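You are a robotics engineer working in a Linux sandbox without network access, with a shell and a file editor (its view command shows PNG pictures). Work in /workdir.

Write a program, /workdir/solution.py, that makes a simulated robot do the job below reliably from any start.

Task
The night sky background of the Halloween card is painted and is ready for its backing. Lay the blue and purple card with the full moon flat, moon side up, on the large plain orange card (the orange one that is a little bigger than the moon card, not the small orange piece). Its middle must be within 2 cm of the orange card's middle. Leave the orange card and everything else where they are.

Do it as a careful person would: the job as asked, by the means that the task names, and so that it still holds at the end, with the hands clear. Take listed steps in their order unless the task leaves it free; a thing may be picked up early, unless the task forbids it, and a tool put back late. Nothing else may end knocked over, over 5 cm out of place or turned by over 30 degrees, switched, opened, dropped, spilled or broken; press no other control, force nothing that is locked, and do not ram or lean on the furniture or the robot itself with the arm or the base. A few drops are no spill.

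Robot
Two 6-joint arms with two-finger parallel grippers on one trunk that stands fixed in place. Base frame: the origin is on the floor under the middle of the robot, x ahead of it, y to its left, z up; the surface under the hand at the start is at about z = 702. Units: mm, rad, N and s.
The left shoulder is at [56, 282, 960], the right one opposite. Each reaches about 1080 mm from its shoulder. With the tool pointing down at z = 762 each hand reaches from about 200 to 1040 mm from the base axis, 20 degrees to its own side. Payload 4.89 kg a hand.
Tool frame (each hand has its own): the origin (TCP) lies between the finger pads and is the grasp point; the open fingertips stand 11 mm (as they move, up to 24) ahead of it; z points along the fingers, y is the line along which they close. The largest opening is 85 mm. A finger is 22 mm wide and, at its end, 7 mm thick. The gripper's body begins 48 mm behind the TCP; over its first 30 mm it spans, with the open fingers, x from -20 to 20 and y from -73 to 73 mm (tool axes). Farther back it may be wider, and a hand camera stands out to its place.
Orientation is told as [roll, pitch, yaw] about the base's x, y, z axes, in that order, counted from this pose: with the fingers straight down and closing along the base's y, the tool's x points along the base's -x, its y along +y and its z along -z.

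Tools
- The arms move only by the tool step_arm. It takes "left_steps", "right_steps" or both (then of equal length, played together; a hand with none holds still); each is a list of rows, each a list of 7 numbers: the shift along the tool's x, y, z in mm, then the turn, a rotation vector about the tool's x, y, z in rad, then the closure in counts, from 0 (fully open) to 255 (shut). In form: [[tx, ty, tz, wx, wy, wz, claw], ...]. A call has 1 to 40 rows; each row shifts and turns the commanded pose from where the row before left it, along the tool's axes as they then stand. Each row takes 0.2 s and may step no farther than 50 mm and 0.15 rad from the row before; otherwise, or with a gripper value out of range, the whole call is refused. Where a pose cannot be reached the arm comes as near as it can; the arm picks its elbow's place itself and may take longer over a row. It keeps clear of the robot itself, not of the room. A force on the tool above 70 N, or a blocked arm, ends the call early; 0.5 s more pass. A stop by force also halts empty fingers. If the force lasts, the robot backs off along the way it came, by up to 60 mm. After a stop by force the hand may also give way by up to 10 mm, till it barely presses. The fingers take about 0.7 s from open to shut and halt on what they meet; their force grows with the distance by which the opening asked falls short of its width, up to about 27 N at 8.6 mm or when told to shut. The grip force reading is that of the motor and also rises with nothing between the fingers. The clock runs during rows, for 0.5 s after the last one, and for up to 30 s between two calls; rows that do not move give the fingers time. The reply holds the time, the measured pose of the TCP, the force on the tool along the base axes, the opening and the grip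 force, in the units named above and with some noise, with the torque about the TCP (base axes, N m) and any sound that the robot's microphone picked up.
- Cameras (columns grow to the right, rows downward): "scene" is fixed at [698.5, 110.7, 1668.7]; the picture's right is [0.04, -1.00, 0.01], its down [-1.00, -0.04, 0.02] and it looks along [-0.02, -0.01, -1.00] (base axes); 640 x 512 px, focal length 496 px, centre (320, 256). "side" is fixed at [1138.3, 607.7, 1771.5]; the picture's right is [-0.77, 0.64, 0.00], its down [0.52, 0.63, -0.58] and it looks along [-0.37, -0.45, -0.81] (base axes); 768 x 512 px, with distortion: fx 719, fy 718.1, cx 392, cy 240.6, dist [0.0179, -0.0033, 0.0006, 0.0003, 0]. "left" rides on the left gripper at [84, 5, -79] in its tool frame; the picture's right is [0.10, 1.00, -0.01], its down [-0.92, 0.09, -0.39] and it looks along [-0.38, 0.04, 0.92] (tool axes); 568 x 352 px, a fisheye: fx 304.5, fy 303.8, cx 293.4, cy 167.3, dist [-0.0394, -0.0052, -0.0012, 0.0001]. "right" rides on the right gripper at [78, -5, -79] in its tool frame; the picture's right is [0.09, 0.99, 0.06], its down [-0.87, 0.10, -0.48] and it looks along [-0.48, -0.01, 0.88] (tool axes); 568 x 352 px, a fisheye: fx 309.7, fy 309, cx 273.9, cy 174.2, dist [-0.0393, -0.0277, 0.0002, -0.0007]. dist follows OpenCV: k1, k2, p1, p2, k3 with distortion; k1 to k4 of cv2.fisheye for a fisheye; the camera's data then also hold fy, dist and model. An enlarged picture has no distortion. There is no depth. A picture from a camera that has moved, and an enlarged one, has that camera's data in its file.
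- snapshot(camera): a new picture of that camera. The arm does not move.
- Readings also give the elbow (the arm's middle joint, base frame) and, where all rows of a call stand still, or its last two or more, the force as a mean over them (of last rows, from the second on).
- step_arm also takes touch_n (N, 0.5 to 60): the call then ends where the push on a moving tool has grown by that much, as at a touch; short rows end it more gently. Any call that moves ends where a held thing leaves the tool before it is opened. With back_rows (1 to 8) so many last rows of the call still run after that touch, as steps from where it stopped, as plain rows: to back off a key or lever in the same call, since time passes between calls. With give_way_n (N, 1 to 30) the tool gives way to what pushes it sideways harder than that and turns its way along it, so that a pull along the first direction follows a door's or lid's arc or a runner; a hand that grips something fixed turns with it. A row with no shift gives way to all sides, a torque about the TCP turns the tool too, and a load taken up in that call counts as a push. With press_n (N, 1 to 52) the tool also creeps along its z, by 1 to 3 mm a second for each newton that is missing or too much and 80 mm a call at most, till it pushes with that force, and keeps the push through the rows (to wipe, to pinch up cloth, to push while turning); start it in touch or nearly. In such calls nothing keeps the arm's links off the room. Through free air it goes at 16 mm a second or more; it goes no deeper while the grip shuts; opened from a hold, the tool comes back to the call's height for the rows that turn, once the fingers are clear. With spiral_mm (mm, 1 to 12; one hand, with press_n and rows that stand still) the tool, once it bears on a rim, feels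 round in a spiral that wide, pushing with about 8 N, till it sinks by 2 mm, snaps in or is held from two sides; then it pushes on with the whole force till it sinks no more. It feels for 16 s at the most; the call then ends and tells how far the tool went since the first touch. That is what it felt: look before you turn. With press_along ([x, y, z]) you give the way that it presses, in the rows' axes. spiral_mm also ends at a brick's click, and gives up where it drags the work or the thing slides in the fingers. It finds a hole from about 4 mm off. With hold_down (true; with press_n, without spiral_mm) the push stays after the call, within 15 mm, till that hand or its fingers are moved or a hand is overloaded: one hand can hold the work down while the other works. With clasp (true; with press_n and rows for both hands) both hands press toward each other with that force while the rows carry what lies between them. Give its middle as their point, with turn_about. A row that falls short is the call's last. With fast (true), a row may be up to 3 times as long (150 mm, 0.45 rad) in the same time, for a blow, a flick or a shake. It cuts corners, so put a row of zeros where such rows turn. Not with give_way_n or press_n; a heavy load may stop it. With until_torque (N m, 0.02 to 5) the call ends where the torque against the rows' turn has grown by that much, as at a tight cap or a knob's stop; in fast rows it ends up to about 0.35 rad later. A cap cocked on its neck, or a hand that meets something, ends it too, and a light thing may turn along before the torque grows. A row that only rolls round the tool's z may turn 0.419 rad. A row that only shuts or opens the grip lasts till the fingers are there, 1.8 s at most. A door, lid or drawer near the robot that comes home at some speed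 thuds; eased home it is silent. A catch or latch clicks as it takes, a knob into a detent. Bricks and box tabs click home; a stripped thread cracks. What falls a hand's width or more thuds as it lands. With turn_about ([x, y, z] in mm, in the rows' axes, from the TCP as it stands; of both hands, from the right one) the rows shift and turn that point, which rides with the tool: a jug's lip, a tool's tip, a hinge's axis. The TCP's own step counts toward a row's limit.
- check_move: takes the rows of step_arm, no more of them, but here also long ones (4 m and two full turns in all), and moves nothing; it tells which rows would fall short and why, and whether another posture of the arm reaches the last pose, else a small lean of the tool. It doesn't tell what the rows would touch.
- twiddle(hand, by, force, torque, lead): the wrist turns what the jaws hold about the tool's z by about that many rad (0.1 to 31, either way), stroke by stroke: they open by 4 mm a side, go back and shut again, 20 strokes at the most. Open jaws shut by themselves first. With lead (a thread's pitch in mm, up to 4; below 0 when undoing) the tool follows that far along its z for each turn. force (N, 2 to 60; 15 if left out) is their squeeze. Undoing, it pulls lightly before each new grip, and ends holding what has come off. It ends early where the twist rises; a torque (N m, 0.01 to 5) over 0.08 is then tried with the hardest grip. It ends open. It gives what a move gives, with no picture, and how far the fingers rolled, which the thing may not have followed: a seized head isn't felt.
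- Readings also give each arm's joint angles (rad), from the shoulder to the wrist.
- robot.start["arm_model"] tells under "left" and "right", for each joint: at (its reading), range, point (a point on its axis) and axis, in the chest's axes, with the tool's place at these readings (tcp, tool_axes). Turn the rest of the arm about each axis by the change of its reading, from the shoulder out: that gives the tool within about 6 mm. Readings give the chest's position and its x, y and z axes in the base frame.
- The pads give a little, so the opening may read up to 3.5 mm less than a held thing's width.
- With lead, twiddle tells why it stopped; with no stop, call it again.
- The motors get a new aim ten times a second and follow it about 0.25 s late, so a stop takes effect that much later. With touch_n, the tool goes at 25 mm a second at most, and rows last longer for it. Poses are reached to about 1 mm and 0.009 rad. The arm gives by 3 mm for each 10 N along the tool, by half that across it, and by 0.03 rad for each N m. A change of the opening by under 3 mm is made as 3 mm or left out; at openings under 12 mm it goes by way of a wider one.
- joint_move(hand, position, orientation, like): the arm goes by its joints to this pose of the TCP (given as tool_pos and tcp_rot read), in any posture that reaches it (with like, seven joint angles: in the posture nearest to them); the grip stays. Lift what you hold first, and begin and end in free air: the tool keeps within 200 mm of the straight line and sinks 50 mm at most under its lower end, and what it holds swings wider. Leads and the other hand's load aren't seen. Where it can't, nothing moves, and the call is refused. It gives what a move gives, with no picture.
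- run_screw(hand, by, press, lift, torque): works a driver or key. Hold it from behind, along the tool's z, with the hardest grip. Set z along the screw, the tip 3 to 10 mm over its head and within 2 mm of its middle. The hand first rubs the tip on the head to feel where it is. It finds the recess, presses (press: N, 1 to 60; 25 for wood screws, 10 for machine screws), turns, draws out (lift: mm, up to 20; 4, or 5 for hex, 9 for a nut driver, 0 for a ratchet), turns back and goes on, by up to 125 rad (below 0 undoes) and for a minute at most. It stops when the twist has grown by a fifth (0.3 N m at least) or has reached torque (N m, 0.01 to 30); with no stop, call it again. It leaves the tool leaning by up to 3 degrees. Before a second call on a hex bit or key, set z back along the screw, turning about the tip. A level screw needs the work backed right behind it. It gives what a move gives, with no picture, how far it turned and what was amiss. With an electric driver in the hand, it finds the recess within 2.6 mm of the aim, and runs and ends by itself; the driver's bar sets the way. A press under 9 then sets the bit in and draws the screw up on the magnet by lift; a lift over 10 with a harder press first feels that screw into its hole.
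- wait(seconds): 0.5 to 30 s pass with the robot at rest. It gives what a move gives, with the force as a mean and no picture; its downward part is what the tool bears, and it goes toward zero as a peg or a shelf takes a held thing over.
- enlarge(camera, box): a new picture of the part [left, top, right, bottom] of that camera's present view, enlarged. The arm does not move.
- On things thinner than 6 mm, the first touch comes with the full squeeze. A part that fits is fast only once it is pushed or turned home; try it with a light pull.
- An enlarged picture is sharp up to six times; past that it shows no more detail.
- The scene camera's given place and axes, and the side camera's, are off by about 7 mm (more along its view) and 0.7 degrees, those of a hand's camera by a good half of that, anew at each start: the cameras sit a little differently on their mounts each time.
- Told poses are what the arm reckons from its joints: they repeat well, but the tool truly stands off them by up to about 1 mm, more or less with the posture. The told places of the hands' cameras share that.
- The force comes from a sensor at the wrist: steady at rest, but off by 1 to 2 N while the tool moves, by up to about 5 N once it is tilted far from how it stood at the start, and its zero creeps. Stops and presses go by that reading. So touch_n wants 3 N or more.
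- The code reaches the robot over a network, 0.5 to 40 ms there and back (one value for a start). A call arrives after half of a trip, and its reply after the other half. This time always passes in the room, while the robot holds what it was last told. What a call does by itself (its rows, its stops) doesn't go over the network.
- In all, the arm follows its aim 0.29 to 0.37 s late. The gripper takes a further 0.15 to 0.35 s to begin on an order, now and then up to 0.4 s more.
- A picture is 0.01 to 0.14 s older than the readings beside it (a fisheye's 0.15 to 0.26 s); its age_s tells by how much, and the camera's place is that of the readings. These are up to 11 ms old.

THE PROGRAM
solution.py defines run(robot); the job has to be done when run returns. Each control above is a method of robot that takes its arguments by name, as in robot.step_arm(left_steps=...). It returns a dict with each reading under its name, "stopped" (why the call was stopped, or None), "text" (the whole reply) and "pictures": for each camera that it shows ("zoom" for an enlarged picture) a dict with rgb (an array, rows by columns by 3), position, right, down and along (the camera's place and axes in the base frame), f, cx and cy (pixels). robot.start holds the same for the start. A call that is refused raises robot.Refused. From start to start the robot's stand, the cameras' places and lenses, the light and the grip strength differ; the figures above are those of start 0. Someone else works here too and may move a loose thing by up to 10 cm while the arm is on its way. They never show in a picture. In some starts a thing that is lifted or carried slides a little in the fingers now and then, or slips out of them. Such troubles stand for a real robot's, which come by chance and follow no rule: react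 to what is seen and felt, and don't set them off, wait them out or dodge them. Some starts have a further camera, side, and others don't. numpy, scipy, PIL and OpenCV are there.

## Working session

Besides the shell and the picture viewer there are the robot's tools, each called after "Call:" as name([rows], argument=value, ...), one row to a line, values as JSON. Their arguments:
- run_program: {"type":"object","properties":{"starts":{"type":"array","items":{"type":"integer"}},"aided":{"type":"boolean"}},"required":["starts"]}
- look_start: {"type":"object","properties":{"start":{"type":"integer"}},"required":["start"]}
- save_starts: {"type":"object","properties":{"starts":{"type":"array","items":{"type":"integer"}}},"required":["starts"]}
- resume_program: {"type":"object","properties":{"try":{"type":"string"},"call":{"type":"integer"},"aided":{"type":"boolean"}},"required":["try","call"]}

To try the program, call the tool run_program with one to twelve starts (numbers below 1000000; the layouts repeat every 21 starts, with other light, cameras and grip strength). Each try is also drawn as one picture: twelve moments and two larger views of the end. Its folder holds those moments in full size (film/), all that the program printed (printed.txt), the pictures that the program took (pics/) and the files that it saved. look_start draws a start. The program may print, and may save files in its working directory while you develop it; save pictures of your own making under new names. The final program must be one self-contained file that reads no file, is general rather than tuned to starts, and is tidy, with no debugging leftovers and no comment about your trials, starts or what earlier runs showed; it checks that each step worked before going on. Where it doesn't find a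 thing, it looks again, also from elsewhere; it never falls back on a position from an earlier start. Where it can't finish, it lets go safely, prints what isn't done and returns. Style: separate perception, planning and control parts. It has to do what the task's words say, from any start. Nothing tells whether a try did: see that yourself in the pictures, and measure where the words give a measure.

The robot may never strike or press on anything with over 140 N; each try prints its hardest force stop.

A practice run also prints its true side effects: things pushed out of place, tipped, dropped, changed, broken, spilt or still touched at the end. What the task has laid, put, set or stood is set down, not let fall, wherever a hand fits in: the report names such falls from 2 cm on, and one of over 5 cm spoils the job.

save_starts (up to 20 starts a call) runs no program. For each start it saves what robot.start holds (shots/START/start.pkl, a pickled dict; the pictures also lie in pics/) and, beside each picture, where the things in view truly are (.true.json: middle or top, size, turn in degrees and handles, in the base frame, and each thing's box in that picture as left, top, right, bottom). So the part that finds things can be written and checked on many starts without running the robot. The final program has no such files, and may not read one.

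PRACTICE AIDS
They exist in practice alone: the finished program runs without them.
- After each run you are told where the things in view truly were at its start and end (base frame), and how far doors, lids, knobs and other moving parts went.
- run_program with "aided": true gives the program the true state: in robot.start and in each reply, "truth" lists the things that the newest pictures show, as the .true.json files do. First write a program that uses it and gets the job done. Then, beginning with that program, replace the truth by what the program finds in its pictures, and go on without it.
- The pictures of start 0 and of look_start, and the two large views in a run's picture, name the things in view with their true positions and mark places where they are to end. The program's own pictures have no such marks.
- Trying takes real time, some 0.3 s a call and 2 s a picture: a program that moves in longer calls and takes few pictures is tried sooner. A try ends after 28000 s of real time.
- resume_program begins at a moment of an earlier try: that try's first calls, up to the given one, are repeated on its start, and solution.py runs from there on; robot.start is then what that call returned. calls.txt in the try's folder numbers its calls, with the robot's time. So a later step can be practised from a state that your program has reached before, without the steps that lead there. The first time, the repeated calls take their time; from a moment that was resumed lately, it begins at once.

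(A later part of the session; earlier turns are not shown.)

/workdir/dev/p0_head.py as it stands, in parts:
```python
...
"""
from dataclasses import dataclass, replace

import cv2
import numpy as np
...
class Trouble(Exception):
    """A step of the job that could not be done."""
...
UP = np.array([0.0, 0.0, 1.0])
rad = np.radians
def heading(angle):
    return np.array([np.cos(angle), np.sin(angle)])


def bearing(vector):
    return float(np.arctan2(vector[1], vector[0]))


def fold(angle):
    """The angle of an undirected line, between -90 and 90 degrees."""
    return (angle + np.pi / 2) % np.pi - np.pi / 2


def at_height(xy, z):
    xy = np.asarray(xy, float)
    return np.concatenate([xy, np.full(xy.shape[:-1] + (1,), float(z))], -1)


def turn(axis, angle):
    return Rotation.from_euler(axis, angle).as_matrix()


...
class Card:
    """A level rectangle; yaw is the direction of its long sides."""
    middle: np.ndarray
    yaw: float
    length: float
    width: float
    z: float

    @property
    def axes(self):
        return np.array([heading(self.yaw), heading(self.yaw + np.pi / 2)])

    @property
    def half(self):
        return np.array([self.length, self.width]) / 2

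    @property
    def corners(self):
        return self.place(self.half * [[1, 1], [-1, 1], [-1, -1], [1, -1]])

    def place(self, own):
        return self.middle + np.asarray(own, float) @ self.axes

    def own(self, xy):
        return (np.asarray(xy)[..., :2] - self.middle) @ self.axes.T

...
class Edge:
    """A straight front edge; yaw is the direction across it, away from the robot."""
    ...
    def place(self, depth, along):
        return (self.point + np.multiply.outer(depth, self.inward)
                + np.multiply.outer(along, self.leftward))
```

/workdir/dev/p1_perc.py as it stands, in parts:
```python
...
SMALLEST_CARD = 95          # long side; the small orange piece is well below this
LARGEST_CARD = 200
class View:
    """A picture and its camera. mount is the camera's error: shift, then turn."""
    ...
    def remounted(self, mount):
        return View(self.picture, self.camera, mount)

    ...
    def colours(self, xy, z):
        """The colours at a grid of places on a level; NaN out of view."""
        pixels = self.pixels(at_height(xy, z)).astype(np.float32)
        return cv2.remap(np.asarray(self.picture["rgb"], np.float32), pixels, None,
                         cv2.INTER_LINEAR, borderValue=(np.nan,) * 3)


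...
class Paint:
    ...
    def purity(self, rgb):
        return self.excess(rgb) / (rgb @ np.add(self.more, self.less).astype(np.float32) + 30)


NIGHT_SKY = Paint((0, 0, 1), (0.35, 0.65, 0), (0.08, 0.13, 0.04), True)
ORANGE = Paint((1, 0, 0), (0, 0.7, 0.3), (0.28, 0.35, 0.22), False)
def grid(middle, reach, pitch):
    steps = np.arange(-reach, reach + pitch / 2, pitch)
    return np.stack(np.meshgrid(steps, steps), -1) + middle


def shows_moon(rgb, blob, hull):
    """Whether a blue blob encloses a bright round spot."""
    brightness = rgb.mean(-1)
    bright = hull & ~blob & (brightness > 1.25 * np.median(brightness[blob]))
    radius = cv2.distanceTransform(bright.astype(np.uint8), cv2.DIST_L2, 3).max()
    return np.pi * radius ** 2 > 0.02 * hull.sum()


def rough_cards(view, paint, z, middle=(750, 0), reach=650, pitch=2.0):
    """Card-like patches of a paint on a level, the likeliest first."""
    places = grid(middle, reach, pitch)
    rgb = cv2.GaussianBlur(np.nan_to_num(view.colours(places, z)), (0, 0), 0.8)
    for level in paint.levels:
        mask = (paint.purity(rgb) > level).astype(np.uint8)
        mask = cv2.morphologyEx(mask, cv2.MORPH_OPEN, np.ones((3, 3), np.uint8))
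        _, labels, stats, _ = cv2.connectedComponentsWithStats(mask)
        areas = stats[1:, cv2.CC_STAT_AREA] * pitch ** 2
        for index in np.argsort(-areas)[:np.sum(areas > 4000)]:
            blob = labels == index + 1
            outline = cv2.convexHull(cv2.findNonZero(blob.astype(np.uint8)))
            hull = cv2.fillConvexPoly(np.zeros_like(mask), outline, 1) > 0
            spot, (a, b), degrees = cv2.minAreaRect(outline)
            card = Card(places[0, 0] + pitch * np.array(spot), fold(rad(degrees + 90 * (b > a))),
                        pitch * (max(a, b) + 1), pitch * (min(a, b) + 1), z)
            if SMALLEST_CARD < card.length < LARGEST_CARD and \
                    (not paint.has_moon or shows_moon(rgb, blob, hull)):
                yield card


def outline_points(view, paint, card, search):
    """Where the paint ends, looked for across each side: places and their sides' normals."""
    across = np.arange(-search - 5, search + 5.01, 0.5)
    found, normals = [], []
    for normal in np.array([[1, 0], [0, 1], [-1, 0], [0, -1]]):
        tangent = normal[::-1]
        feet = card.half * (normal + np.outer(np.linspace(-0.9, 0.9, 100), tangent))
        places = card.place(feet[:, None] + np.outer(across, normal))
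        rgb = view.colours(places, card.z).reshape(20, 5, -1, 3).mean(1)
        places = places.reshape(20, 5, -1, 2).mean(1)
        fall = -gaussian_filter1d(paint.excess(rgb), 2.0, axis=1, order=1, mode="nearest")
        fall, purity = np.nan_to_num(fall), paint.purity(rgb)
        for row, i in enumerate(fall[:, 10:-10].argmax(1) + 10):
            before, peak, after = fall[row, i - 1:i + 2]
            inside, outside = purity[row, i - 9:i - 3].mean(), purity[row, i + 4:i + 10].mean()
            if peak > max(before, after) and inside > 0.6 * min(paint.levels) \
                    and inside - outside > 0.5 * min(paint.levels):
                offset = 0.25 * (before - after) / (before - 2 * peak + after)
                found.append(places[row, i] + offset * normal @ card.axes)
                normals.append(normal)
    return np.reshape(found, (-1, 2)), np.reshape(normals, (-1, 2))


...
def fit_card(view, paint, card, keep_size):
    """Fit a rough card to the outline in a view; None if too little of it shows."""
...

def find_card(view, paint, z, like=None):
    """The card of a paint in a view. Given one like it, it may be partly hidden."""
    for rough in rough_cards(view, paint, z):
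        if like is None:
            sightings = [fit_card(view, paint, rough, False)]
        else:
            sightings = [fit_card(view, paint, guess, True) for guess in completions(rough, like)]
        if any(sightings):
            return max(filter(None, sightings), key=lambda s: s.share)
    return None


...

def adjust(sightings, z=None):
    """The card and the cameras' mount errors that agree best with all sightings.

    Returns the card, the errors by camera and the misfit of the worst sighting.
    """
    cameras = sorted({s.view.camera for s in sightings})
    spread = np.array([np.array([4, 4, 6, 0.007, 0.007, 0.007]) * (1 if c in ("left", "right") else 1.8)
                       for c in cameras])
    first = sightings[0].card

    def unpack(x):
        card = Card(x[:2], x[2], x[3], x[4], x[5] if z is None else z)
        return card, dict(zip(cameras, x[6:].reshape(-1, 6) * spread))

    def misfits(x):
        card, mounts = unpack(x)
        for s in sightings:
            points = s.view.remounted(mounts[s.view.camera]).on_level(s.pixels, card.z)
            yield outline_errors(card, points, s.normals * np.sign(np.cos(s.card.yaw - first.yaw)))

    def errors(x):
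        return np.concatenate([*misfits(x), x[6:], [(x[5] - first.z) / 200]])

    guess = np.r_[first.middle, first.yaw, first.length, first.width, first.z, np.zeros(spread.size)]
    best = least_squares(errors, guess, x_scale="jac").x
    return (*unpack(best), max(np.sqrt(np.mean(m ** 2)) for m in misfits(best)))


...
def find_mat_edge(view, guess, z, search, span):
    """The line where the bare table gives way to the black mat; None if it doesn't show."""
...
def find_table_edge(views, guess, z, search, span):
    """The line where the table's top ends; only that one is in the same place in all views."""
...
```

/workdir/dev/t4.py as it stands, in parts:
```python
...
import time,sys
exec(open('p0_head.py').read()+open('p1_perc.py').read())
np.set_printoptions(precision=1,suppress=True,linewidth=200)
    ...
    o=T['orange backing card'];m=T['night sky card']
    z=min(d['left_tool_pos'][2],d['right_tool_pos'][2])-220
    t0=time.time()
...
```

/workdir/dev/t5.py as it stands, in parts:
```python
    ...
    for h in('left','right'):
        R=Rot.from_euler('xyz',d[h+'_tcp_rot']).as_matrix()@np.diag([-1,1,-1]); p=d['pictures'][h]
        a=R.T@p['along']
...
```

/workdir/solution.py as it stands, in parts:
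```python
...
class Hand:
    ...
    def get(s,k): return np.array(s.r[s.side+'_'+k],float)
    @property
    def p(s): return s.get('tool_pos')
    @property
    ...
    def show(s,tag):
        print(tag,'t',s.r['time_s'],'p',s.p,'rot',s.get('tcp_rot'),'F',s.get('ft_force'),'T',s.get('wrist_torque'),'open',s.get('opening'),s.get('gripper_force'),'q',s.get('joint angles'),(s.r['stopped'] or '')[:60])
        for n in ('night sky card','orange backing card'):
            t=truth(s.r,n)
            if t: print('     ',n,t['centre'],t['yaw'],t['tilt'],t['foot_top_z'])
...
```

```bash
cd /workdir/dev; python3 - <<'E'
s=open('p1_perc.py').read()
a=s.index('def rough_cards'); b=s.index('def outline_points')
s=s[:a]+'''def patches(view, paint, z, middle, reach, pitch=2.0):
    """The outlines of the patches of a paint on a level, the largest first."""
    places = grid(middle, reach, pitch)
    rgb = cv2.GaussianBlur(np.nan_to_num(view.colours(places, z)), (0, 0), 0.8)
    for level in paint.levels:
        mask = (paint.purity(rgb) > level).astype(np.uint8)
        mask = cv2.morphologyEx(mask, cv2.MORPH_OPEN, np.ones((3, 3), np.uint8))
        _, labels, stats, _ = cv2.connectedComponentsWithStats(mask)
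        areas = stats[1:, cv2.CC_STAT_AREA] * pitch ** 2
        for index in np.argsort(-areas)[:np.sum(areas > 2000)]:
            blob = labels == index + 1
            outline = cv2.convexHull(cv2.findNonZero(blob.astype(np.uint8)))
            hull = cv2.fillConvexPoly(np.zeros_like(mask), outline, 1) > 0
            if not paint.has_moon or shows_moon(rgb, blob, hull):
                yield places[0, 0] + pitch * outline[:, 0]


def box_around(outline, z, yaw=None):
    """The rectangle around an outline: the smallest one, unless its yaw is given."""
    if yaw is None:
        _, (a, b), degrees = cv2.minAreaRect(outline.astype(np.float32))
        yaw = rad(degrees + 90 * (b > a))
    frame = Card(np.zeros(2), fold(yaw), 0, 0, z)
    low, high = frame.own(outline).min(0), frame.own(outline).max(0)
    return Card(frame.place((low + high) / 2), frame.yaw, *(high - low + 2), z)


def completions(outline, like):
    """Ways in which a card of known size may extend beyond the part that shows."""
    yaw = box_around(outline, like.z).yaw
    for part in (box_around(outline, like.z, y) for y in (yaw, yaw + np.pi / 2, like.yaw)):
        missing = like.half - part.half
        if missing.min() > -8:
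            for shift in product(*[(-m, m) if m > 5 else (0,) for m in missing]):
                yield replace(like, middle=part.place(shift), yaw=part.yaw)


'''+s[b:]
a=s.index('def find_card('); b=s.index('def adjust')
s=s[:a]+'''def find_card(view, paint, z, middle, reach):
    """The card of a paint that shows whole within reach of a place, or None."""
    for outline in patches(view, paint, z, middle, reach):
        rough = box_around(outline, z)
        sighting = SMALLEST_CARD < rough.length < LARGEST_CARD and fit_card(view, paint, rough, False)
        if sighting:
            return sighting
    return None


def find_card_again(view, paint, like, reach):
    """A card seen before, which may have moved or be partly hidden, or None."""
    for outline in patches(view, paint, like.z, like.middle, reach):
        sightings = [fit_card(view, paint, guess, True) for guess in completions(outline, like)]
        sightings = [s for s in sightings if s and s.card.depth(outline).min() > -12]
        if sightings:
            return max(sightings, key=lambda s: len(s.pixels)).card
    return None


def still_there(view, card):
    """Whether the blue in a close view lies where the moon card was seen before."""
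    places = grid(card.middle, 180, 3.0)
    blue = NIGHT_SKY.purity(cv2.blur(np.nan_to_num(view.colours(places, card.z)), (3, 3))) > 0.11
    inside = card.depth(places[blue]) > -8
    return inside.sum() > 100 and inside.mean() > 0.9


'''+s[b:]
s=s.replace('''
    @property
    def share(self):
        """The part of the outline that was seen."""
        return len(self.pixels) / 80
''','')
s=s.replace('''        fall, purity = np.nan_to_num(fall), paint.purity(rgb)
''','''        fall = np.nan_to_num(fall)
''')
s=s.replace('''            inside, outside = purity[row, i - 9:i - 3].mean(), purity[row, i + 4:i + 10].mean()
            if peak > max(before, after) and inside > 0.6 * min(paint.levels) \\
                    and inside - outside > 0.5 * min(paint.levels):
''','''            inside, outside = rgb[row, i - 9:i - 3].mean(0), rgb[row, i + 4:i + 10].mean(0)
            if peak > max(before, after) and paint.ends(inside, outside):
''')
s=s.replace('''+ 30)

''','''+ 30)

    def ends(self, inside, outside):
        """Whether two colours can meet at the card's own rim, not at that of a card on top."""
        faint = min(self.levels)
        return (self.purity(inside) > max(0.6 * faint, self.purity(outside) + 0.4 * faint)
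                and (self.has_moon or NIGHT_SKY.purity(outside) < 0.04))

''',1)
open('p1_perc.py','w').write(s)
s=open('p0_head.py').read()
s=s.replace("import dataclass, replace\n","import dataclass, replace\nfrom itertools import product\n")
open('p0_head.py','w').write(s)
E
cat > p2_plan.py <<'E'
# ---------------------------------------------------------------- planning

TOOL_DOWN = np.diag([-1.0, 1.0, -1.0])
FINGER_HALF = np.array([11.0, 7.0])     # half a finger's width, and its thickness
WIDE_OPEN = 85.0
SPREAD = 56.0               # two fingertips this far apart steer the card
LEAN = rad(24)              # stands the fingertips on an edge, with the camera still clear
SHELF_CLEARANCE_X = 280     # the wrist stays ahead of this, clear of the robot's own shelf

MAT_HEIGHT = 6.0
DRAG_FORCE = 5.0
PUSH_FORCE = 8.0
STAGING_DEPTH = 50.0        # of the card's middle on the mat, before it leaves the mat
FINGER_ROOM = 22.0          # what leaning fingertips need between the card and the mat
RUN_UP = 5.0                # a push begins this far from the card
BITE = 21.0                 # how far the pinching fingers reach over the card
EDGE_GAP = 5.0              # the least they keep from the table's edge
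OVERHANG = 31.0
CENTRED = 6.0               # along each side of the orange card
ALLOWED = 20.0


@dataclass(frozen=True)
class Pose:
    """The place of the TCP and the tool's axes, as columns."""
    position: np.ndarray
    axes: np.ndarray

    def shifted(self, by):
        return Pose(self.position + by, self.axes)


@dataclass(frozen=True)
class Stroke:
    """Fingertips set down at the first pose and led through the others, pressing down."""
    purpose: str
    poses: list
    opening: float
    force: float
    feel_at: Pose = None    # for a start beyond the table's edge: where to feel its height


@dataclass
class Scene:
    orange: Card
    moon: Card
    table: Edge
    mat: Edge

    @property
    def z(self):
        return self.orange.z


class Reach:
    """What an arm reaches with its tool pointing more or less down."""

    def __init__(self, model, chest):
        point, axis = np.array(model["point"]), np.array(model["axis"])
        self.base = point[0] + chest
        self.offset = (point[0] - point[5]) @ axis[1]
        self.tool = abs((model["tcp"] - point[5]) @ axis[6])
        self.wrist = abs((model["tcp"] - point[5]) @ axis[5])
        self.span = sum(np.linalg.norm(np.cross(point[j] - point[i], axis[1])) for i, j in ((1, 3), (3, 4)))

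    def outward(self, xy):
        return bearing(xy[:2] - self.base[:2])

    def allows(self, *poses):
        return all(self.stretch(pose) < self.span - 10 for pose in poses)

    def stretch(self, pose):
        wrist = pose.position - self.tool * pose.axes[:, 2] - self.base
        plane = bearing(wrist) + np.arcsin(np.clip(self.offset / np.hypot(*wrist[:2]), -1, 1))
        normal = at_height(heading(plane + np.pi / 2), 0)
        link = np.cross(pose.axes[:, 2], normal)
        return np.linalg.norm(np.cross(wrist - self.wrist * link / np.linalg.norm(link), normal))


def tip_lead(opening):
    """How far the fingertips stand ahead of the TCP."""
    return np.interp(opening, [0, 25, 52, 70, 85], [24, 23.2, 20, 16, 11])


def stance(xy, z, yaw, opening=SPREAD, lean=LEAN, roll=0.0):
    """The pose that stands the lowest edge of the fingertips on a spot, pointing toward yaw."""
    axes = turn("z", yaw) @ turn("y", -lean) @ turn("z", roll) @ TOOL_DOWN
    lowest = np.r_[-FINGER_HALF * np.sign(axes[2, :2].round(3)), tip_lead(opening)]
    return Pose(at_height(xy, z) - axes @ lowest, axes)


def viewpoint(reach, xy, z, yaw=0.0, distance=170.0, lean=0.0):
    """A pose that shows a card at a place to the hand's camera, clear of the open fingers."""
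    for yaw, lean in [(yaw, lean)] + [(reach.outward(xy), rad(d)) for d in range(10, 60, 10)]:
        axes = turn("z", yaw) @ turn("y", -lean) @ TOOL_DOWN
        pose = Pose(at_height(xy, z) + axes @ [20, 0, -distance], axes)
        if reach.allows(pose):
            return pose
    raise Trouble("a card lies too far away to be looked at")


def working_yaw(scene):
    """The turn given to the moon card: that of the orange card, as far as the pinch allows."""
    return scene.table.yaw + np.clip(fold(scene.orange.yaw - scene.table.yaw), -rad(18), rad(18))


def lane(scene):
    """Where along the table's edge the moon card is pushed over it: left of the orange card."""
    turned = replace(scene.moon, yaw=working_yaw(scene))
    return scene.table.along(scene.orange.corners).max() + np.ptp(scene.table.along(turned.corners)) / 2 + 20


def side_facing(card, direction):
    """The side of a card that best faces a direction: its outward yaw, middle and length."""
    quarters = round((direction - card.yaw) / (np.pi / 2))
    yaw = card.yaw + quarters * np.pi / 2
    return yaw, card.middle + heading(yaw) * card.half[quarters % 2], 2 * card.half[(quarters + 1) % 2]


def overlap(scene):
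    """The part of the moon card that lies over the orange card."""
    return np.mean(scene.orange.depth(scene.moon.place(grid(0, 1, 0.05) * scene.moon.half)) > 0)


def plan_draw_nearer(scene, reach):
    """For a card far back: draw it in with the tip of the shut hand, stretched out."""
    moon = scene.moon
    outward = reach.outward(moon.middle)
    spots = moon.place(grid(0, 1, 0.25) * (moon.half - 14)).reshape(-1, 2)
    for lean, spot in product(rad([35, 42, 50]), sorted(spots, key=lambda s: -moon.depth(s))):
        poses = [stance(xy, moon.z, outward, 0.0, lean, np.pi / 2)
                 for xy in (spot, spot + staging_place(scene) - moon.middle)]
        if reach.allows(*poses):
            return Stroke("draw the card nearer", poses, 0.0, DRAG_FORCE)
    raise Trouble("the moon card is out of reach")


def staging_place(scene):
    along = scene.mat.along(scene.table.place(0.0, lane(scene) + 45))
    return scene.mat.place(STAGING_DEPTH, along)


def plan_on_mat(scene, reach):
    """The card slides easily on the mat, so fingertips on its face drag and turn it."""
    moon, mat = scene.moon, scene.mat
    twist = fold(working_yaw(scene) - moon.yaw)
    staging = staging_place(scene)
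    if mat.depth(moon.middle) > 25 and (abs(twist) > rad(15) or np.linalg.norm(staging - moon.middle) > 30):
        yaw = reach.outward(moon.middle)
        poses = [stance(moon.middle, moon.z, yaw - twist / 2),
                 stance((moon.middle + staging) / 2, moon.z, yaw - twist / 4),
                 stance(staging, moon.z, yaw + twist / 2)]
        if not reach.allows(*poses):
            return plan_draw_nearer(scene, reach)
        return Stroke("turn the card on the mat", poses, SPREAD, DRAG_FORCE)
    _, rear, _ = side_facing(moon, mat.yaw)
    spot = moon.middle + 0.3 * (rear - moon.middle)
    off_mat = spot - mat.inward * mat.depth(moon.corners).max()
    poses = [stance(spot, scene.z + MAT_HEIGHT, mat.yaw)]
    if mat.depth(spot) > 0:
        poses = [stance(spot, scene.z + MAT_HEIGHT, mat.yaw - np.clip(twist, -rad(15), rad(15))),
                 stance(spot - mat.inward * mat.depth(spot), scene.z + MAT_HEIGHT, mat.yaw)]
    poses += [stance(off_mat, scene.z + 0.6 * MAT_HEIGHT, mat.yaw),
              stance(off_mat - 8 * mat.inward, scene.z + 1, mat.yaw),
              stance(off_mat - 55 * mat.inward, scene.z + 1, mat.yaw)]
    return Stroke("drag the card off the mat", poses, SPREAD, DRAG_FORCE)


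def push(purpose, scene, outward, start, end):
    """Fingertips that slide on the table and push the card's side that faces outward."""
    poses = [stance(xy, scene.z, fold(outward - rad(-45)) + rad(-45)) for xy in (start, end)]
    if scene.table.depth(start) > 14:
        return Stroke(purpose, poses, SPREAD, PUSH_FORCE)
    beside = scene.table.along(np.vstack([scene.moon.corners, scene.orange.corners])).max() + 55
    feel_at = poses[0].shifted(at_height(scene.table.place(30.0, beside) - start, 0))
    return Stroke(purpose, poses, SPREAD, PUSH_FORCE, feel_at)


def pinch_spot(scene):
    """The spot on the card's near side by which it is taken."""
    yaw, middle, length = side_facing(scene.moon, scene.table.yaw + np.pi)
    return middle + heading(yaw - np.pi / 2) * (length / 2 - 30)


def can_pinch(scene):
    return -scene.table.depth(pinch_spot(scene)) > 0.8 * BITE + EDGE_GAP


def plan_on_table(scene):
    """The table holds the card as well as the fingertips do, so it is pushed by its sides."""
    moon, table = scene.moon, scene.table
    yaw, rear, _ = side_facing(moon, table.yaw)
    tips = rear + np.outer([-1, 1], heading(yaw + np.pi / 2)) * (SPREAD / 2 + FINGER_HALF[1])
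    lacking = FINGER_ROOM + scene.mat.depth(tips).max()
    astray = table.along(moon.middle) - lane(scene)
    if lacking > 0:
        sideways = (lacking + 4) / np.tan(rad(25))
        sense = 1 if astray > sideways - 25 else -1
        yaw, side, _ = side_facing(moon, table.yaw + sense * np.pi / 2)
        start = side + RUN_UP * heading(yaw) + 10 * heading(yaw - sense * np.pi / 2)
        end = start - RUN_UP * heading(yaw) - sense * sideways * table.leftward - (lacking + 4) * table.inward
        return push("push the card clear of the mat", scene, yaw, start, end)
    forward = min(table.depth(pinch_spot(scene)) + OVERHANG, table.depth(moon.middle) - 18)
    if forward < 2:
        raise Trouble("the moon card can't be brought far enough over the table's edge")
    if forward > 70:
        forward -= 35
    sideways = np.clip(astray, -0.25 * forward, 0.25 * forward)
    end = rear - forward * table.inward - sideways * table.leftward
    return push("push the card to the table's edge", scene, yaw, rear + RUN_UP * heading(yaw), end)


def plan_square_up(scene):
    """Push the side that sticks out most up to the orange card's rim; None once centred."""
    moon, orange = scene.moon, scene.orange
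    offset = orange.own(moon.middle)
    if np.abs(offset).max() < CENTRED:
        return None
    yaw, rim, _ = side_facing(orange, bearing(moon.middle - orange.middle))
    _, side, _ = side_facing(moon, yaw)
    outward = heading(yaw)
    start = side + outward * (((moon.corners - side) @ outward).max() + RUN_UP)
    travel = min((moon.middle - orange.middle) @ outward, (side - rim) @ outward - 1.0)
    across = heading(yaw + np.pi / 2)
    sideways = np.clip((moon.middle - orange.middle) @ across, -0.25 * travel, 0.25 * travel)
    return push("square the card up", scene, yaw, start, side - travel * outward - sideways * across)


def level_axes(yaw):
    """The tool pointing level toward yaw, one finger over the other, the camera on its right."""
    return np.column_stack([at_height(heading(yaw - np.pi / 2), 0), -UP, at_height(heading(yaw), 0)])


def finger_depth(table, pose):
    """How far the foremost corner of a level hand's shut fingers lies within the table's edge."""
    x, _, z = table.inward @ pose.axes[:2]
    return table.depth(pose.position) + abs(x) * FINGER_HALF[0] + z * tip_lead(0)


def plan_pinch(scene):
    """The pose that holds the overhanging side. Near tables need the hand more aslant."""
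    table = scene.table
    spot = pinch_spot(scene)
    nearest = min(spot[0], table.place(-OVERHANG, table.along(scene.orange.middle))[0])
    slant = np.arccos(np.clip((nearest - SHELF_CLEARANCE_X) / 242, 0, 1))
    yaw = table.yaw - np.clip(slant + table.yaw, rad(35), rad(58))
    pose = Pose(at_height(spot, scene.z + 1.5), level_axes(yaw))
    wanted = min(table.depth(spot) + BITE, -EDGE_GAP)
    return pose.shifted(at_height(table.inward * (wanted - finger_depth(table, pose)), 0))


def beside_card(table, pose):
    """Where a level hand is clear of the card that it holds at a pose."""
    return pose.shifted(at_height(70 * table.leftward - 14 * table.inward, 0))


def plan_lay(scene, held, grip):
    """The pose that lays the held card as far onto the orange card as the lower finger allows."""
    table, orange = scene.table, scene.orange
    slant = table.yaw - bearing(grip.axes[:, 2])
    twist = np.clip(fold(working_yaw(scene) - held.yaw), max(slant - rad(60), -rad(15)), rad(8))
    laid = replace(held, middle=orange.middle, yaw=held.yaw + twist)
    pose = Pose(at_height(laid.place(held.own(grip.position)), scene.z + 2.0), turn("z", twist) @ grip.axes)
    lengthwise = heading(working_yaw(scene))
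    back = max(finger_depth(table, pose) + EDGE_GAP, 0) / (lengthwise @ table.inward)
    return pose.shifted(at_height(-back * lengthwise, 0))


E
cat > p3_ctrl.py <<'E'
# ----------------------------------------------------------------- control

MOST_ROWS = 40
MOST_STEPS = 24
CARRY_HEIGHT = 14.0
FREE_HEIGHT = 230.0


class Hand:
    """Straight, guarded and pressing moves of one hand."""

    def __init__(self, robot, side):
        self.robot, self.side, self.reply = robot, side, robot.start
        self.reach = Reach(robot.start["arm_model"][side], np.array(robot.start["chest position"]))
        self.upright_joints = self.read("joint angles")
        self.opening = WIDE_OPEN

    def read(self, name):
        return np.array(self.reply[f"{self.side}_{name}"], float)

    @property
    def pose(self):
        return Pose(self.read("tool_pos"), Rotation.from_euler("xyz", self.read("tcp_rot")).as_matrix() @ TOOL_DOWN)

    def rows(self, poses, pace):
        """The rows that lead from the first pose through the others, pace mm at a time."""
        rows = []
        claw = round(255 * (1 - self.opening / WIDE_OPEN))
        for a, b in zip(poses, poses[1:]):
            shift, spin = b.position - a.position, Rotation.from_matrix(a.axes.T @ b.axes).as_rotvec()
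            count = int(max(np.linalg.norm(shift) / pace, np.linalg.norm(spin) / min(pace / 100, 0.14))) + 1
            for i in range(count):
                axes = a.axes @ Rotation.from_rotvec(spin * i / count).as_matrix()
                rows.append([*(shift @ axes / count).tolist(), *(spin / count).tolist(), claw])
        return rows

    def play(self, rows, **options):
        """Run rows; False if they were stopped."""
        for first in range(0, len(rows), MOST_ROWS):
            self.reply = self.robot.step_arm(**{f"{self.side}_steps": rows[first:first + MOST_ROWS]}, **options)
            if self.reply["stopped"]:
                return False
        return True

    def try_move(self, *poses, pace=40.0, **options):
        """Go through poses in straight lines; whether the last one was reached."""
        done = self.play(self.rows([self.pose, *poses], pace), **options)
        return done and np.linalg.norm(self.pose.position - poses[-1].position) < 6

    def move(self, *poses, pace=40.0):
        if not self.try_move(*poses, pace=pace):
            raise Trouble(f"the {self.side} hand did not get through: {self.reply['stopped'] or 'out of reach'}")

    def feel(self, *poses):
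        """A slow move that ends at a light touch; whether it got through."""
        return self.try_move(*poses, pace=5.0, touch_n=8)

    def rise(self, height):
        self.try_move(self.pose.shifted(height * UP))

    def grip(self, opening):
        self.opening = opening
        self.play(self.rows([self.pose] * 4, 1.0))

    def touch_down(self, pose, doubt):
        """Set the fingertips down at a pose whose height is known to within doubt."""
        self.move(pose.shifted((doubt + 30) * UP), pose.shifted((doubt + 5) * UP))
        above, below = pose.shifted(doubt * UP), pose.shifted(-doubt * UP)
        if self.play(self.rows([self.pose, above, below], 2.0), touch_n=3.5):
            raise Trouble("the fingertips met no surface where one was seen")

    def press_through(self, poses, force):
        """Lead the fingertips from where they stand along the poses, pressing down."""
        down = (-UP @ self.pose.axes).tolist()
        poses = [pose.shifted((self.pose.position[2] - poses[0].position[2]) * UP) for pose in poses]
        self.play(self.rows([self.pose] * 4 + poses, 6.0), press_n=force, press_along=down)

    def swing(self, pose, like):
        """Change to the posture nearest to the given joint angles, in free air."""
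        self.reply = self.robot.joint_move(
            hand=self.side, position=pose.position.tolist(), like=like.tolist(),
            orientation=Rotation.from_matrix(pose.axes @ TOOL_DOWN).as_euler("xyz").tolist())
        if self.reply["stopped"] or np.sign(self.read("joint angles")[5]) != np.sign(like[5]):
            raise Trouble(f"the {self.side} arm could not change its posture")

    def swing_level(self, pose):
        """Point the tool level with the forearm above it, where the table is not in its way."""
        like = self.read("joint angles")
        like[4:] = like[1] + like[3] - np.pi / 2, -np.pi / 2, -np.pi / 2
        self.swing(pose, like)

    def swing_upright(self, pose):
        self.swing(pose, self.upright_joints)


class Job:
    """Looks, takes the step that the scene calls for, and looks again."""

    def __init__(self, robot):
        self.robot = robot
        self.left, self.right = Hand(robot, "left"), Hand(robot, "right")
        self.fixed_cameras = [c for c in ("scene", "side") if c in robot.start["pictures"]]
        self.mounts = {}
        self.scene = None

    def view(self, camera):
        picture = self.robot.snapshot(camera=camera)["pictures"][camera]
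        return View(picture, camera, self.mounts.get(camera, np.zeros(6)))

    def view_from(self, hand, xy, z, **how):
        hand.opening = WIDE_OPEN
        hand.move(viewpoint(hand.reach, xy, z, **how))
        return self.view(hand.side)

    def search_views(self, z, around):
        """Views of the whole work: from the fixed cameras, then from the left hand, here and there."""
        for camera in self.fixed_cameras:
            yield self.view(camera)
        for shift in ([0, 0], [-60, 120], [-60, -120]):
            yield self.view_from(self.left, around + shift, z, distance=FREE_HEIGHT)

    def search(self, paint, name, z, around):
        for view in self.search_views(z, around):
            sighting = find_card(view, paint, z, around, 550)
            if sighting:
                return sighting
        raise Trouble(f"the {name} card was not found")

    def sight_orange(self):
        """The orange card as seen by all cameras, by those of the hands from several sides."""
        z = self.left.pose.position[2] - FREE_HEIGHT
        between = (self.left.pose.position + self.right.pose.position)[:2] / 2
        card = self.search(ORANGE, "orange", z, between).card
        sightings = []

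        def note(view):
            sighting = find_card(view, ORANGE, card.z, card.middle, 220)
            if sighting:
                sightings.append(sighting)
            return adjust(sightings)[0] if len(sightings) > 1 else card

        for camera in self.fixed_cameras:
            card = note(self.view(camera))
        card = note(self.view_from(self.right, card.middle, card.z, distance=FREE_HEIGHT))
        self.right.move(self.resting_pose(card))
        for yaw, distance in ((-70, 190), (0, 220), (70, 170)):
            card = note(self.view_from(self.left, card.middle, card.z, yaw=rad(yaw), distance=distance))
        return sightings

    @staticmethod
    def resting_pose(orange):
        return Pose(at_height(orange.middle + [0, -380], orange.z + FREE_HEIGHT), TOOL_DOWN)

    def survey(self):
        """Find the cards, the table and the mat, and with them the errors of the cameras' mounts."""
        for _ in range(3):
            sightings = self.sight_orange()
            if sum(s.view.camera == "left" for s in sightings) > 1 and adjust(sightings)[2] < 1.2:
                break
            self.left.move(Pose(np.array(self.robot.start["left_tool_pos"]), TOOL_DOWN))
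        else:
            raise Trouble("the views of the orange card don't agree")
        orange = adjust(sightings)[0]
        bare = orange.middle + [30, 170]
        views = [self.view_from(self.left, bare + [x, -60], orange.z, distance=FREE_HEIGHT) for x in (-150, -60)]
        table = find_table_edge(views, Edge(orange.middle, 0.0), orange.z, (-220, -30), (-120, 320))
        if table is None:
            raise Trouble("the table's edge was not found")
        bare = table.place(90.0, table.along(bare))
        self.left.opening = SPREAD
        probe = stance(bare, orange.z, 0.0)
        self.left.touch_down(probe, 22)
        z = orange.z + self.left.pose.position[2] - probe.position[2]
        self.left.rise(60)
        orange, self.mounts, _ = adjust(sightings, z)
        views = [view.remounted(self.mounts["left"]) for view in views]
        table = find_table_edge(views, table, z, (-20, 20), (-120, 320)) or table
        for depth in (200.0, 280.0, 140.0):
            view = self.view_from(self.left, table.place(depth, table.along(bare)), z, distance=FREE_HEIGHT)
            mat = find_mat_edge(view, table, z, (100, 400), (0, 340))
            if mat:
                break
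        else:
            raise Trouble("the mat's edge was not found")
        moon = self.search(NIGHT_SKY, "moon", z + MAT_HEIGHT, mat.place(140.0, 250.0)).card
        closer = find_card(self.view_from(self.left, moon.middle, moon.z), NIGHT_SKY, moon.z, moon.middle, 250)
        self.scene = Scene(orange, closer.card if closer else moon, table, mat)

    def look(self, expected):
        """Bring the scene up to date, beginning where the moon card is expected."""
        scene = self.scene
        first = self.view_from(self.left, expected, scene.z)
        if abs(scene.mat.depth(expected)) < 150:
            along = scene.mat.along(expected)
            scene.mat = find_mat_edge(first, scene.mat, scene.z, (-70, 70), (along - 200, along + 130)) or scene.mat
        for view in chain([first], self.search_views(scene.z, expected)):
            moon = find_card_again(view, NIGHT_SKY, replace(scene.moon, middle=expected, z=scene.z + 3), 350)
            if moon:
                z = scene.z + MAT_HEIGHT * np.interp(scene.mat.depth(moon.middle), [-moon.length * 0.7, 0], [0, 1])
                scene.moon = find_card_again(view, NIGHT_SKY, replace(moon, z=z), 130) or replace(moon, z=z)
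                scene.orange = find_card_again(view, ORANGE, scene.orange, 220) or scene.orange
                return
        raise Trouble("the moon card was lost from sight")

    def slide(self, stroke):
        """Make a stroke, unless the card was moved meanwhile; where the card should be then."""
        hand, moon = self.left, self.scene.moon
        hand.opening = stroke.opening
        if stroke.feel_at:
            hand.touch_down(stroke.feel_at, 8)
            level = (hand.pose.position[2] - stroke.feel_at.position[2] - 1.2) * UP
            start, end = (pose.shifted(level) for pose in stroke.poses)
            hand.move(hand.pose.shifted(25 * UP), start.shifted(25 * UP), start.shifted(8 * UP), pace=25.0)
            hand.feel(start)
        else:
            hand.touch_down(stroke.poses[0], 9)
        in_place = still_there(self.view("left"), moon)
        if in_place and stroke.feel_at:
            hand.try_move(start, end, pace=3.0, touch_n=30)
        elif in_place:
            hand.press_through(stroke.poses, stroke.force)
        travel = (hand.pose.position - stroke.poses[0].position)[:2]
        hand.rise(30)
        return moon.middle + travel

    def watch(self, like):
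        """Find the moon card while the left hand is at it, and keep track of the orange card."""
        for camera in ["right"] + self.fixed_cameras:
            view = self.view(camera)
            moon = find_card_again(view, NIGHT_SKY, like, 300)
            if moon:
                self.scene.orange = find_card_again(view, ORANGE, self.scene.orange, 220) or self.scene.orange
                return moon
        return None

    def transfer(self):
        """Take the overhanging card by its faces and lay it on the orange card."""
        scene, hand = self.scene, self.left
        pinch = plan_pinch(scene)
        beside = beside_card(scene.table, pinch)
        aloft = pinch.shifted(FREE_HEIGHT * UP + at_height(40 * scene.table.inward, 0))
        hand.opening = 26.0
        hand.move(Pose(aloft.position, TOOL_DOWN))
        hand.swing_level(aloft)
        between = (scene.moon.middle + 2 * scene.orange.middle) / 3
        self.right.move(viewpoint(self.right.reach, between, scene.z, scene.table.yaw + np.pi / 2, 260.0, rad(15)))
        hand.move(beside.shifted(90 * UP))
        if hand.feel(beside):
            seen = self.watch(scene.moon)
            if (seen is None or np.linalg.norm(seen.middle - scene.moon.middle) < 10) and hand.feel(pinch):
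                hand.grip(0.0)
                self.carry(pinch)
                hand.grip(26.0)
                beside = beside_card(scene.table, hand.pose)
        hand.move(beside, pace=15.0)
        hand.move(beside.shifted(100 * UP), aloft)
        self.right.move(self.resting_pose(scene.orange))
        hand.swing_upright(Pose(aloft.position, TOOL_DOWN))

    def carry(self, pinch):
        """Carry the pinched card low along the table's edge and set it down."""
        scene, hand = self.scene, self.left
        lift = CARRY_HEIGHT * UP
        lay = plan_lay(scene, scene.moon, pinch)
        if not hand.try_move(pinch.shifted(lift), lay.shifted(lift), pace=10.0):
            return
        held = self.watch(replace(scene.moon, z=hand.pose.position[2]))
        if held and held.depth(hand.pose.position) > -20:
            lay = plan_lay(scene, held, hand.pose)
        if hand.feel(lay.shifted(lift)):
            hand.feel(lay)

    def work(self):
        self.survey()
        scene = self.scene
        for _ in range(MOST_STEPS):
            if overlap(scene) > 0.08:
                stroke = plan_square_up(scene)
                if stroke is None:
                    return
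            elif scene.mat.depth(scene.moon.corners).max() > 1:
                stroke = plan_on_mat(scene, self.left.reach)
            elif not can_pinch(scene):
                stroke = plan_on_table(scene)
            else:
                print("Step: lay the card on the orange card")
                self.transfer()
                self.look(scene.orange.middle - 20 * scene.table.inward)
                continue
            print("Step:", stroke.purpose)
            self.look(self.slide(stroke))


def run(robot):
    job = Job(robot)
    try:
        job.work()
    except (Trouble, robot.Refused) as trouble:
        print("Not done:", trouble)
E
sed -i 's/from itertools import product/from itertools import chain, product/' p0_head.py
cat > dbg.py <<'E'


# DEBUG
np.set_printoptions(precision=1,suppress=True,linewidth=200)
_T={}
def _truth(r):
    t=r.get('truth') or []
    if isinstance(t,dict): t=t['things']
    out=''
    for x in t:
        _T[x['name']]=x
        if x['name']=='night sky card': out+=f" M{x['centre']} y{(x['yaw']+180)%180-90:.0f} t{x['tilt']} {x['foot_top_z']}"
        if x['name']=='orange backing card': out+=f" O{x['centre'][:2]} y{(x['yaw']+180)%180-90:.0f}"
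        if x['name']=='purple ink pad': out+=f" ink{x['centre'][:2]}"
    return out.replace('.0','')
class _Log:
    def __init__(s,r): s._r=r; s.start=r.start; s.Refused=r.Refused; s.n=0; print('start',_truth(r.start))
    def __getattr__(s,name):
        f=getattr(s._r,name)
        def g(**k):
            r=f(**k); s.n+=1
            if name in('step_arm','joint_move'):
                h=k.get('hand') or ('left' if 'left_steps' in k else 'right')
                o={a[:5]:b for a,b in k.items() if a in('touch_n','press_n')}
                print(f"   {s.n} {r['time_s']}s {h[0]} {o or ''} p{r[h+'_tool_pos']} F{r[h+'_ft_force']} T{r[h+'_wrist_torque']} q4 {r[h+'_joint angles'][3]} q6 {r[h+'_joint angles'][5]}",_truth(r),(r['stopped'] or '')[11:75])
            else: print(f"   {s.n} {name} {k.get('camera')}",_truth(r))
            return r
        return g
def _c(c): return None if c is None else f"{c.middle} y{np.degrees(c.yaw):.1f} {c.length:.1f}x{c.width:.1f} z{c.z:.1f}"
def _wrap(name):
    f=getattr(Job,name)
    def g(self,*a,**k):
        r=f(self,*a,**k); s=self.scene
        print(' ',name.upper(),'M',_c(r if name=='watch' else s.moon),'O',_c(s.orange),'mat %.1f %.1f'%(s.mat.depth(np.array([700,100.])),np.degrees(s.mat.yaw)),'tab %.1f %.1f'%(s.table.depth(s.orange.middle),np.degrees(s.table.yaw)))
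        return r
    setattr(Job,name,g)
for _n in('survey','look','watch'): _wrap(_n)
_run=run
def run(robot): _run(_Log(robot))
E
cat > build.sh <<'E'
#!/bin/bash
cd /workdir/dev; cat p0_head.py p1_perc.py p2_plan.py p3_ctrl.py "$@" > ../solution.py; python3 -c "import sys; sys.path.insert(0,'/workdir'); sys.dont_write_bytecode=True; import solution"; wc -l ../solution.py
E
chmod +x build.sh; ./build.sh dbg.py
```

```text
1004 ../solution.py
```

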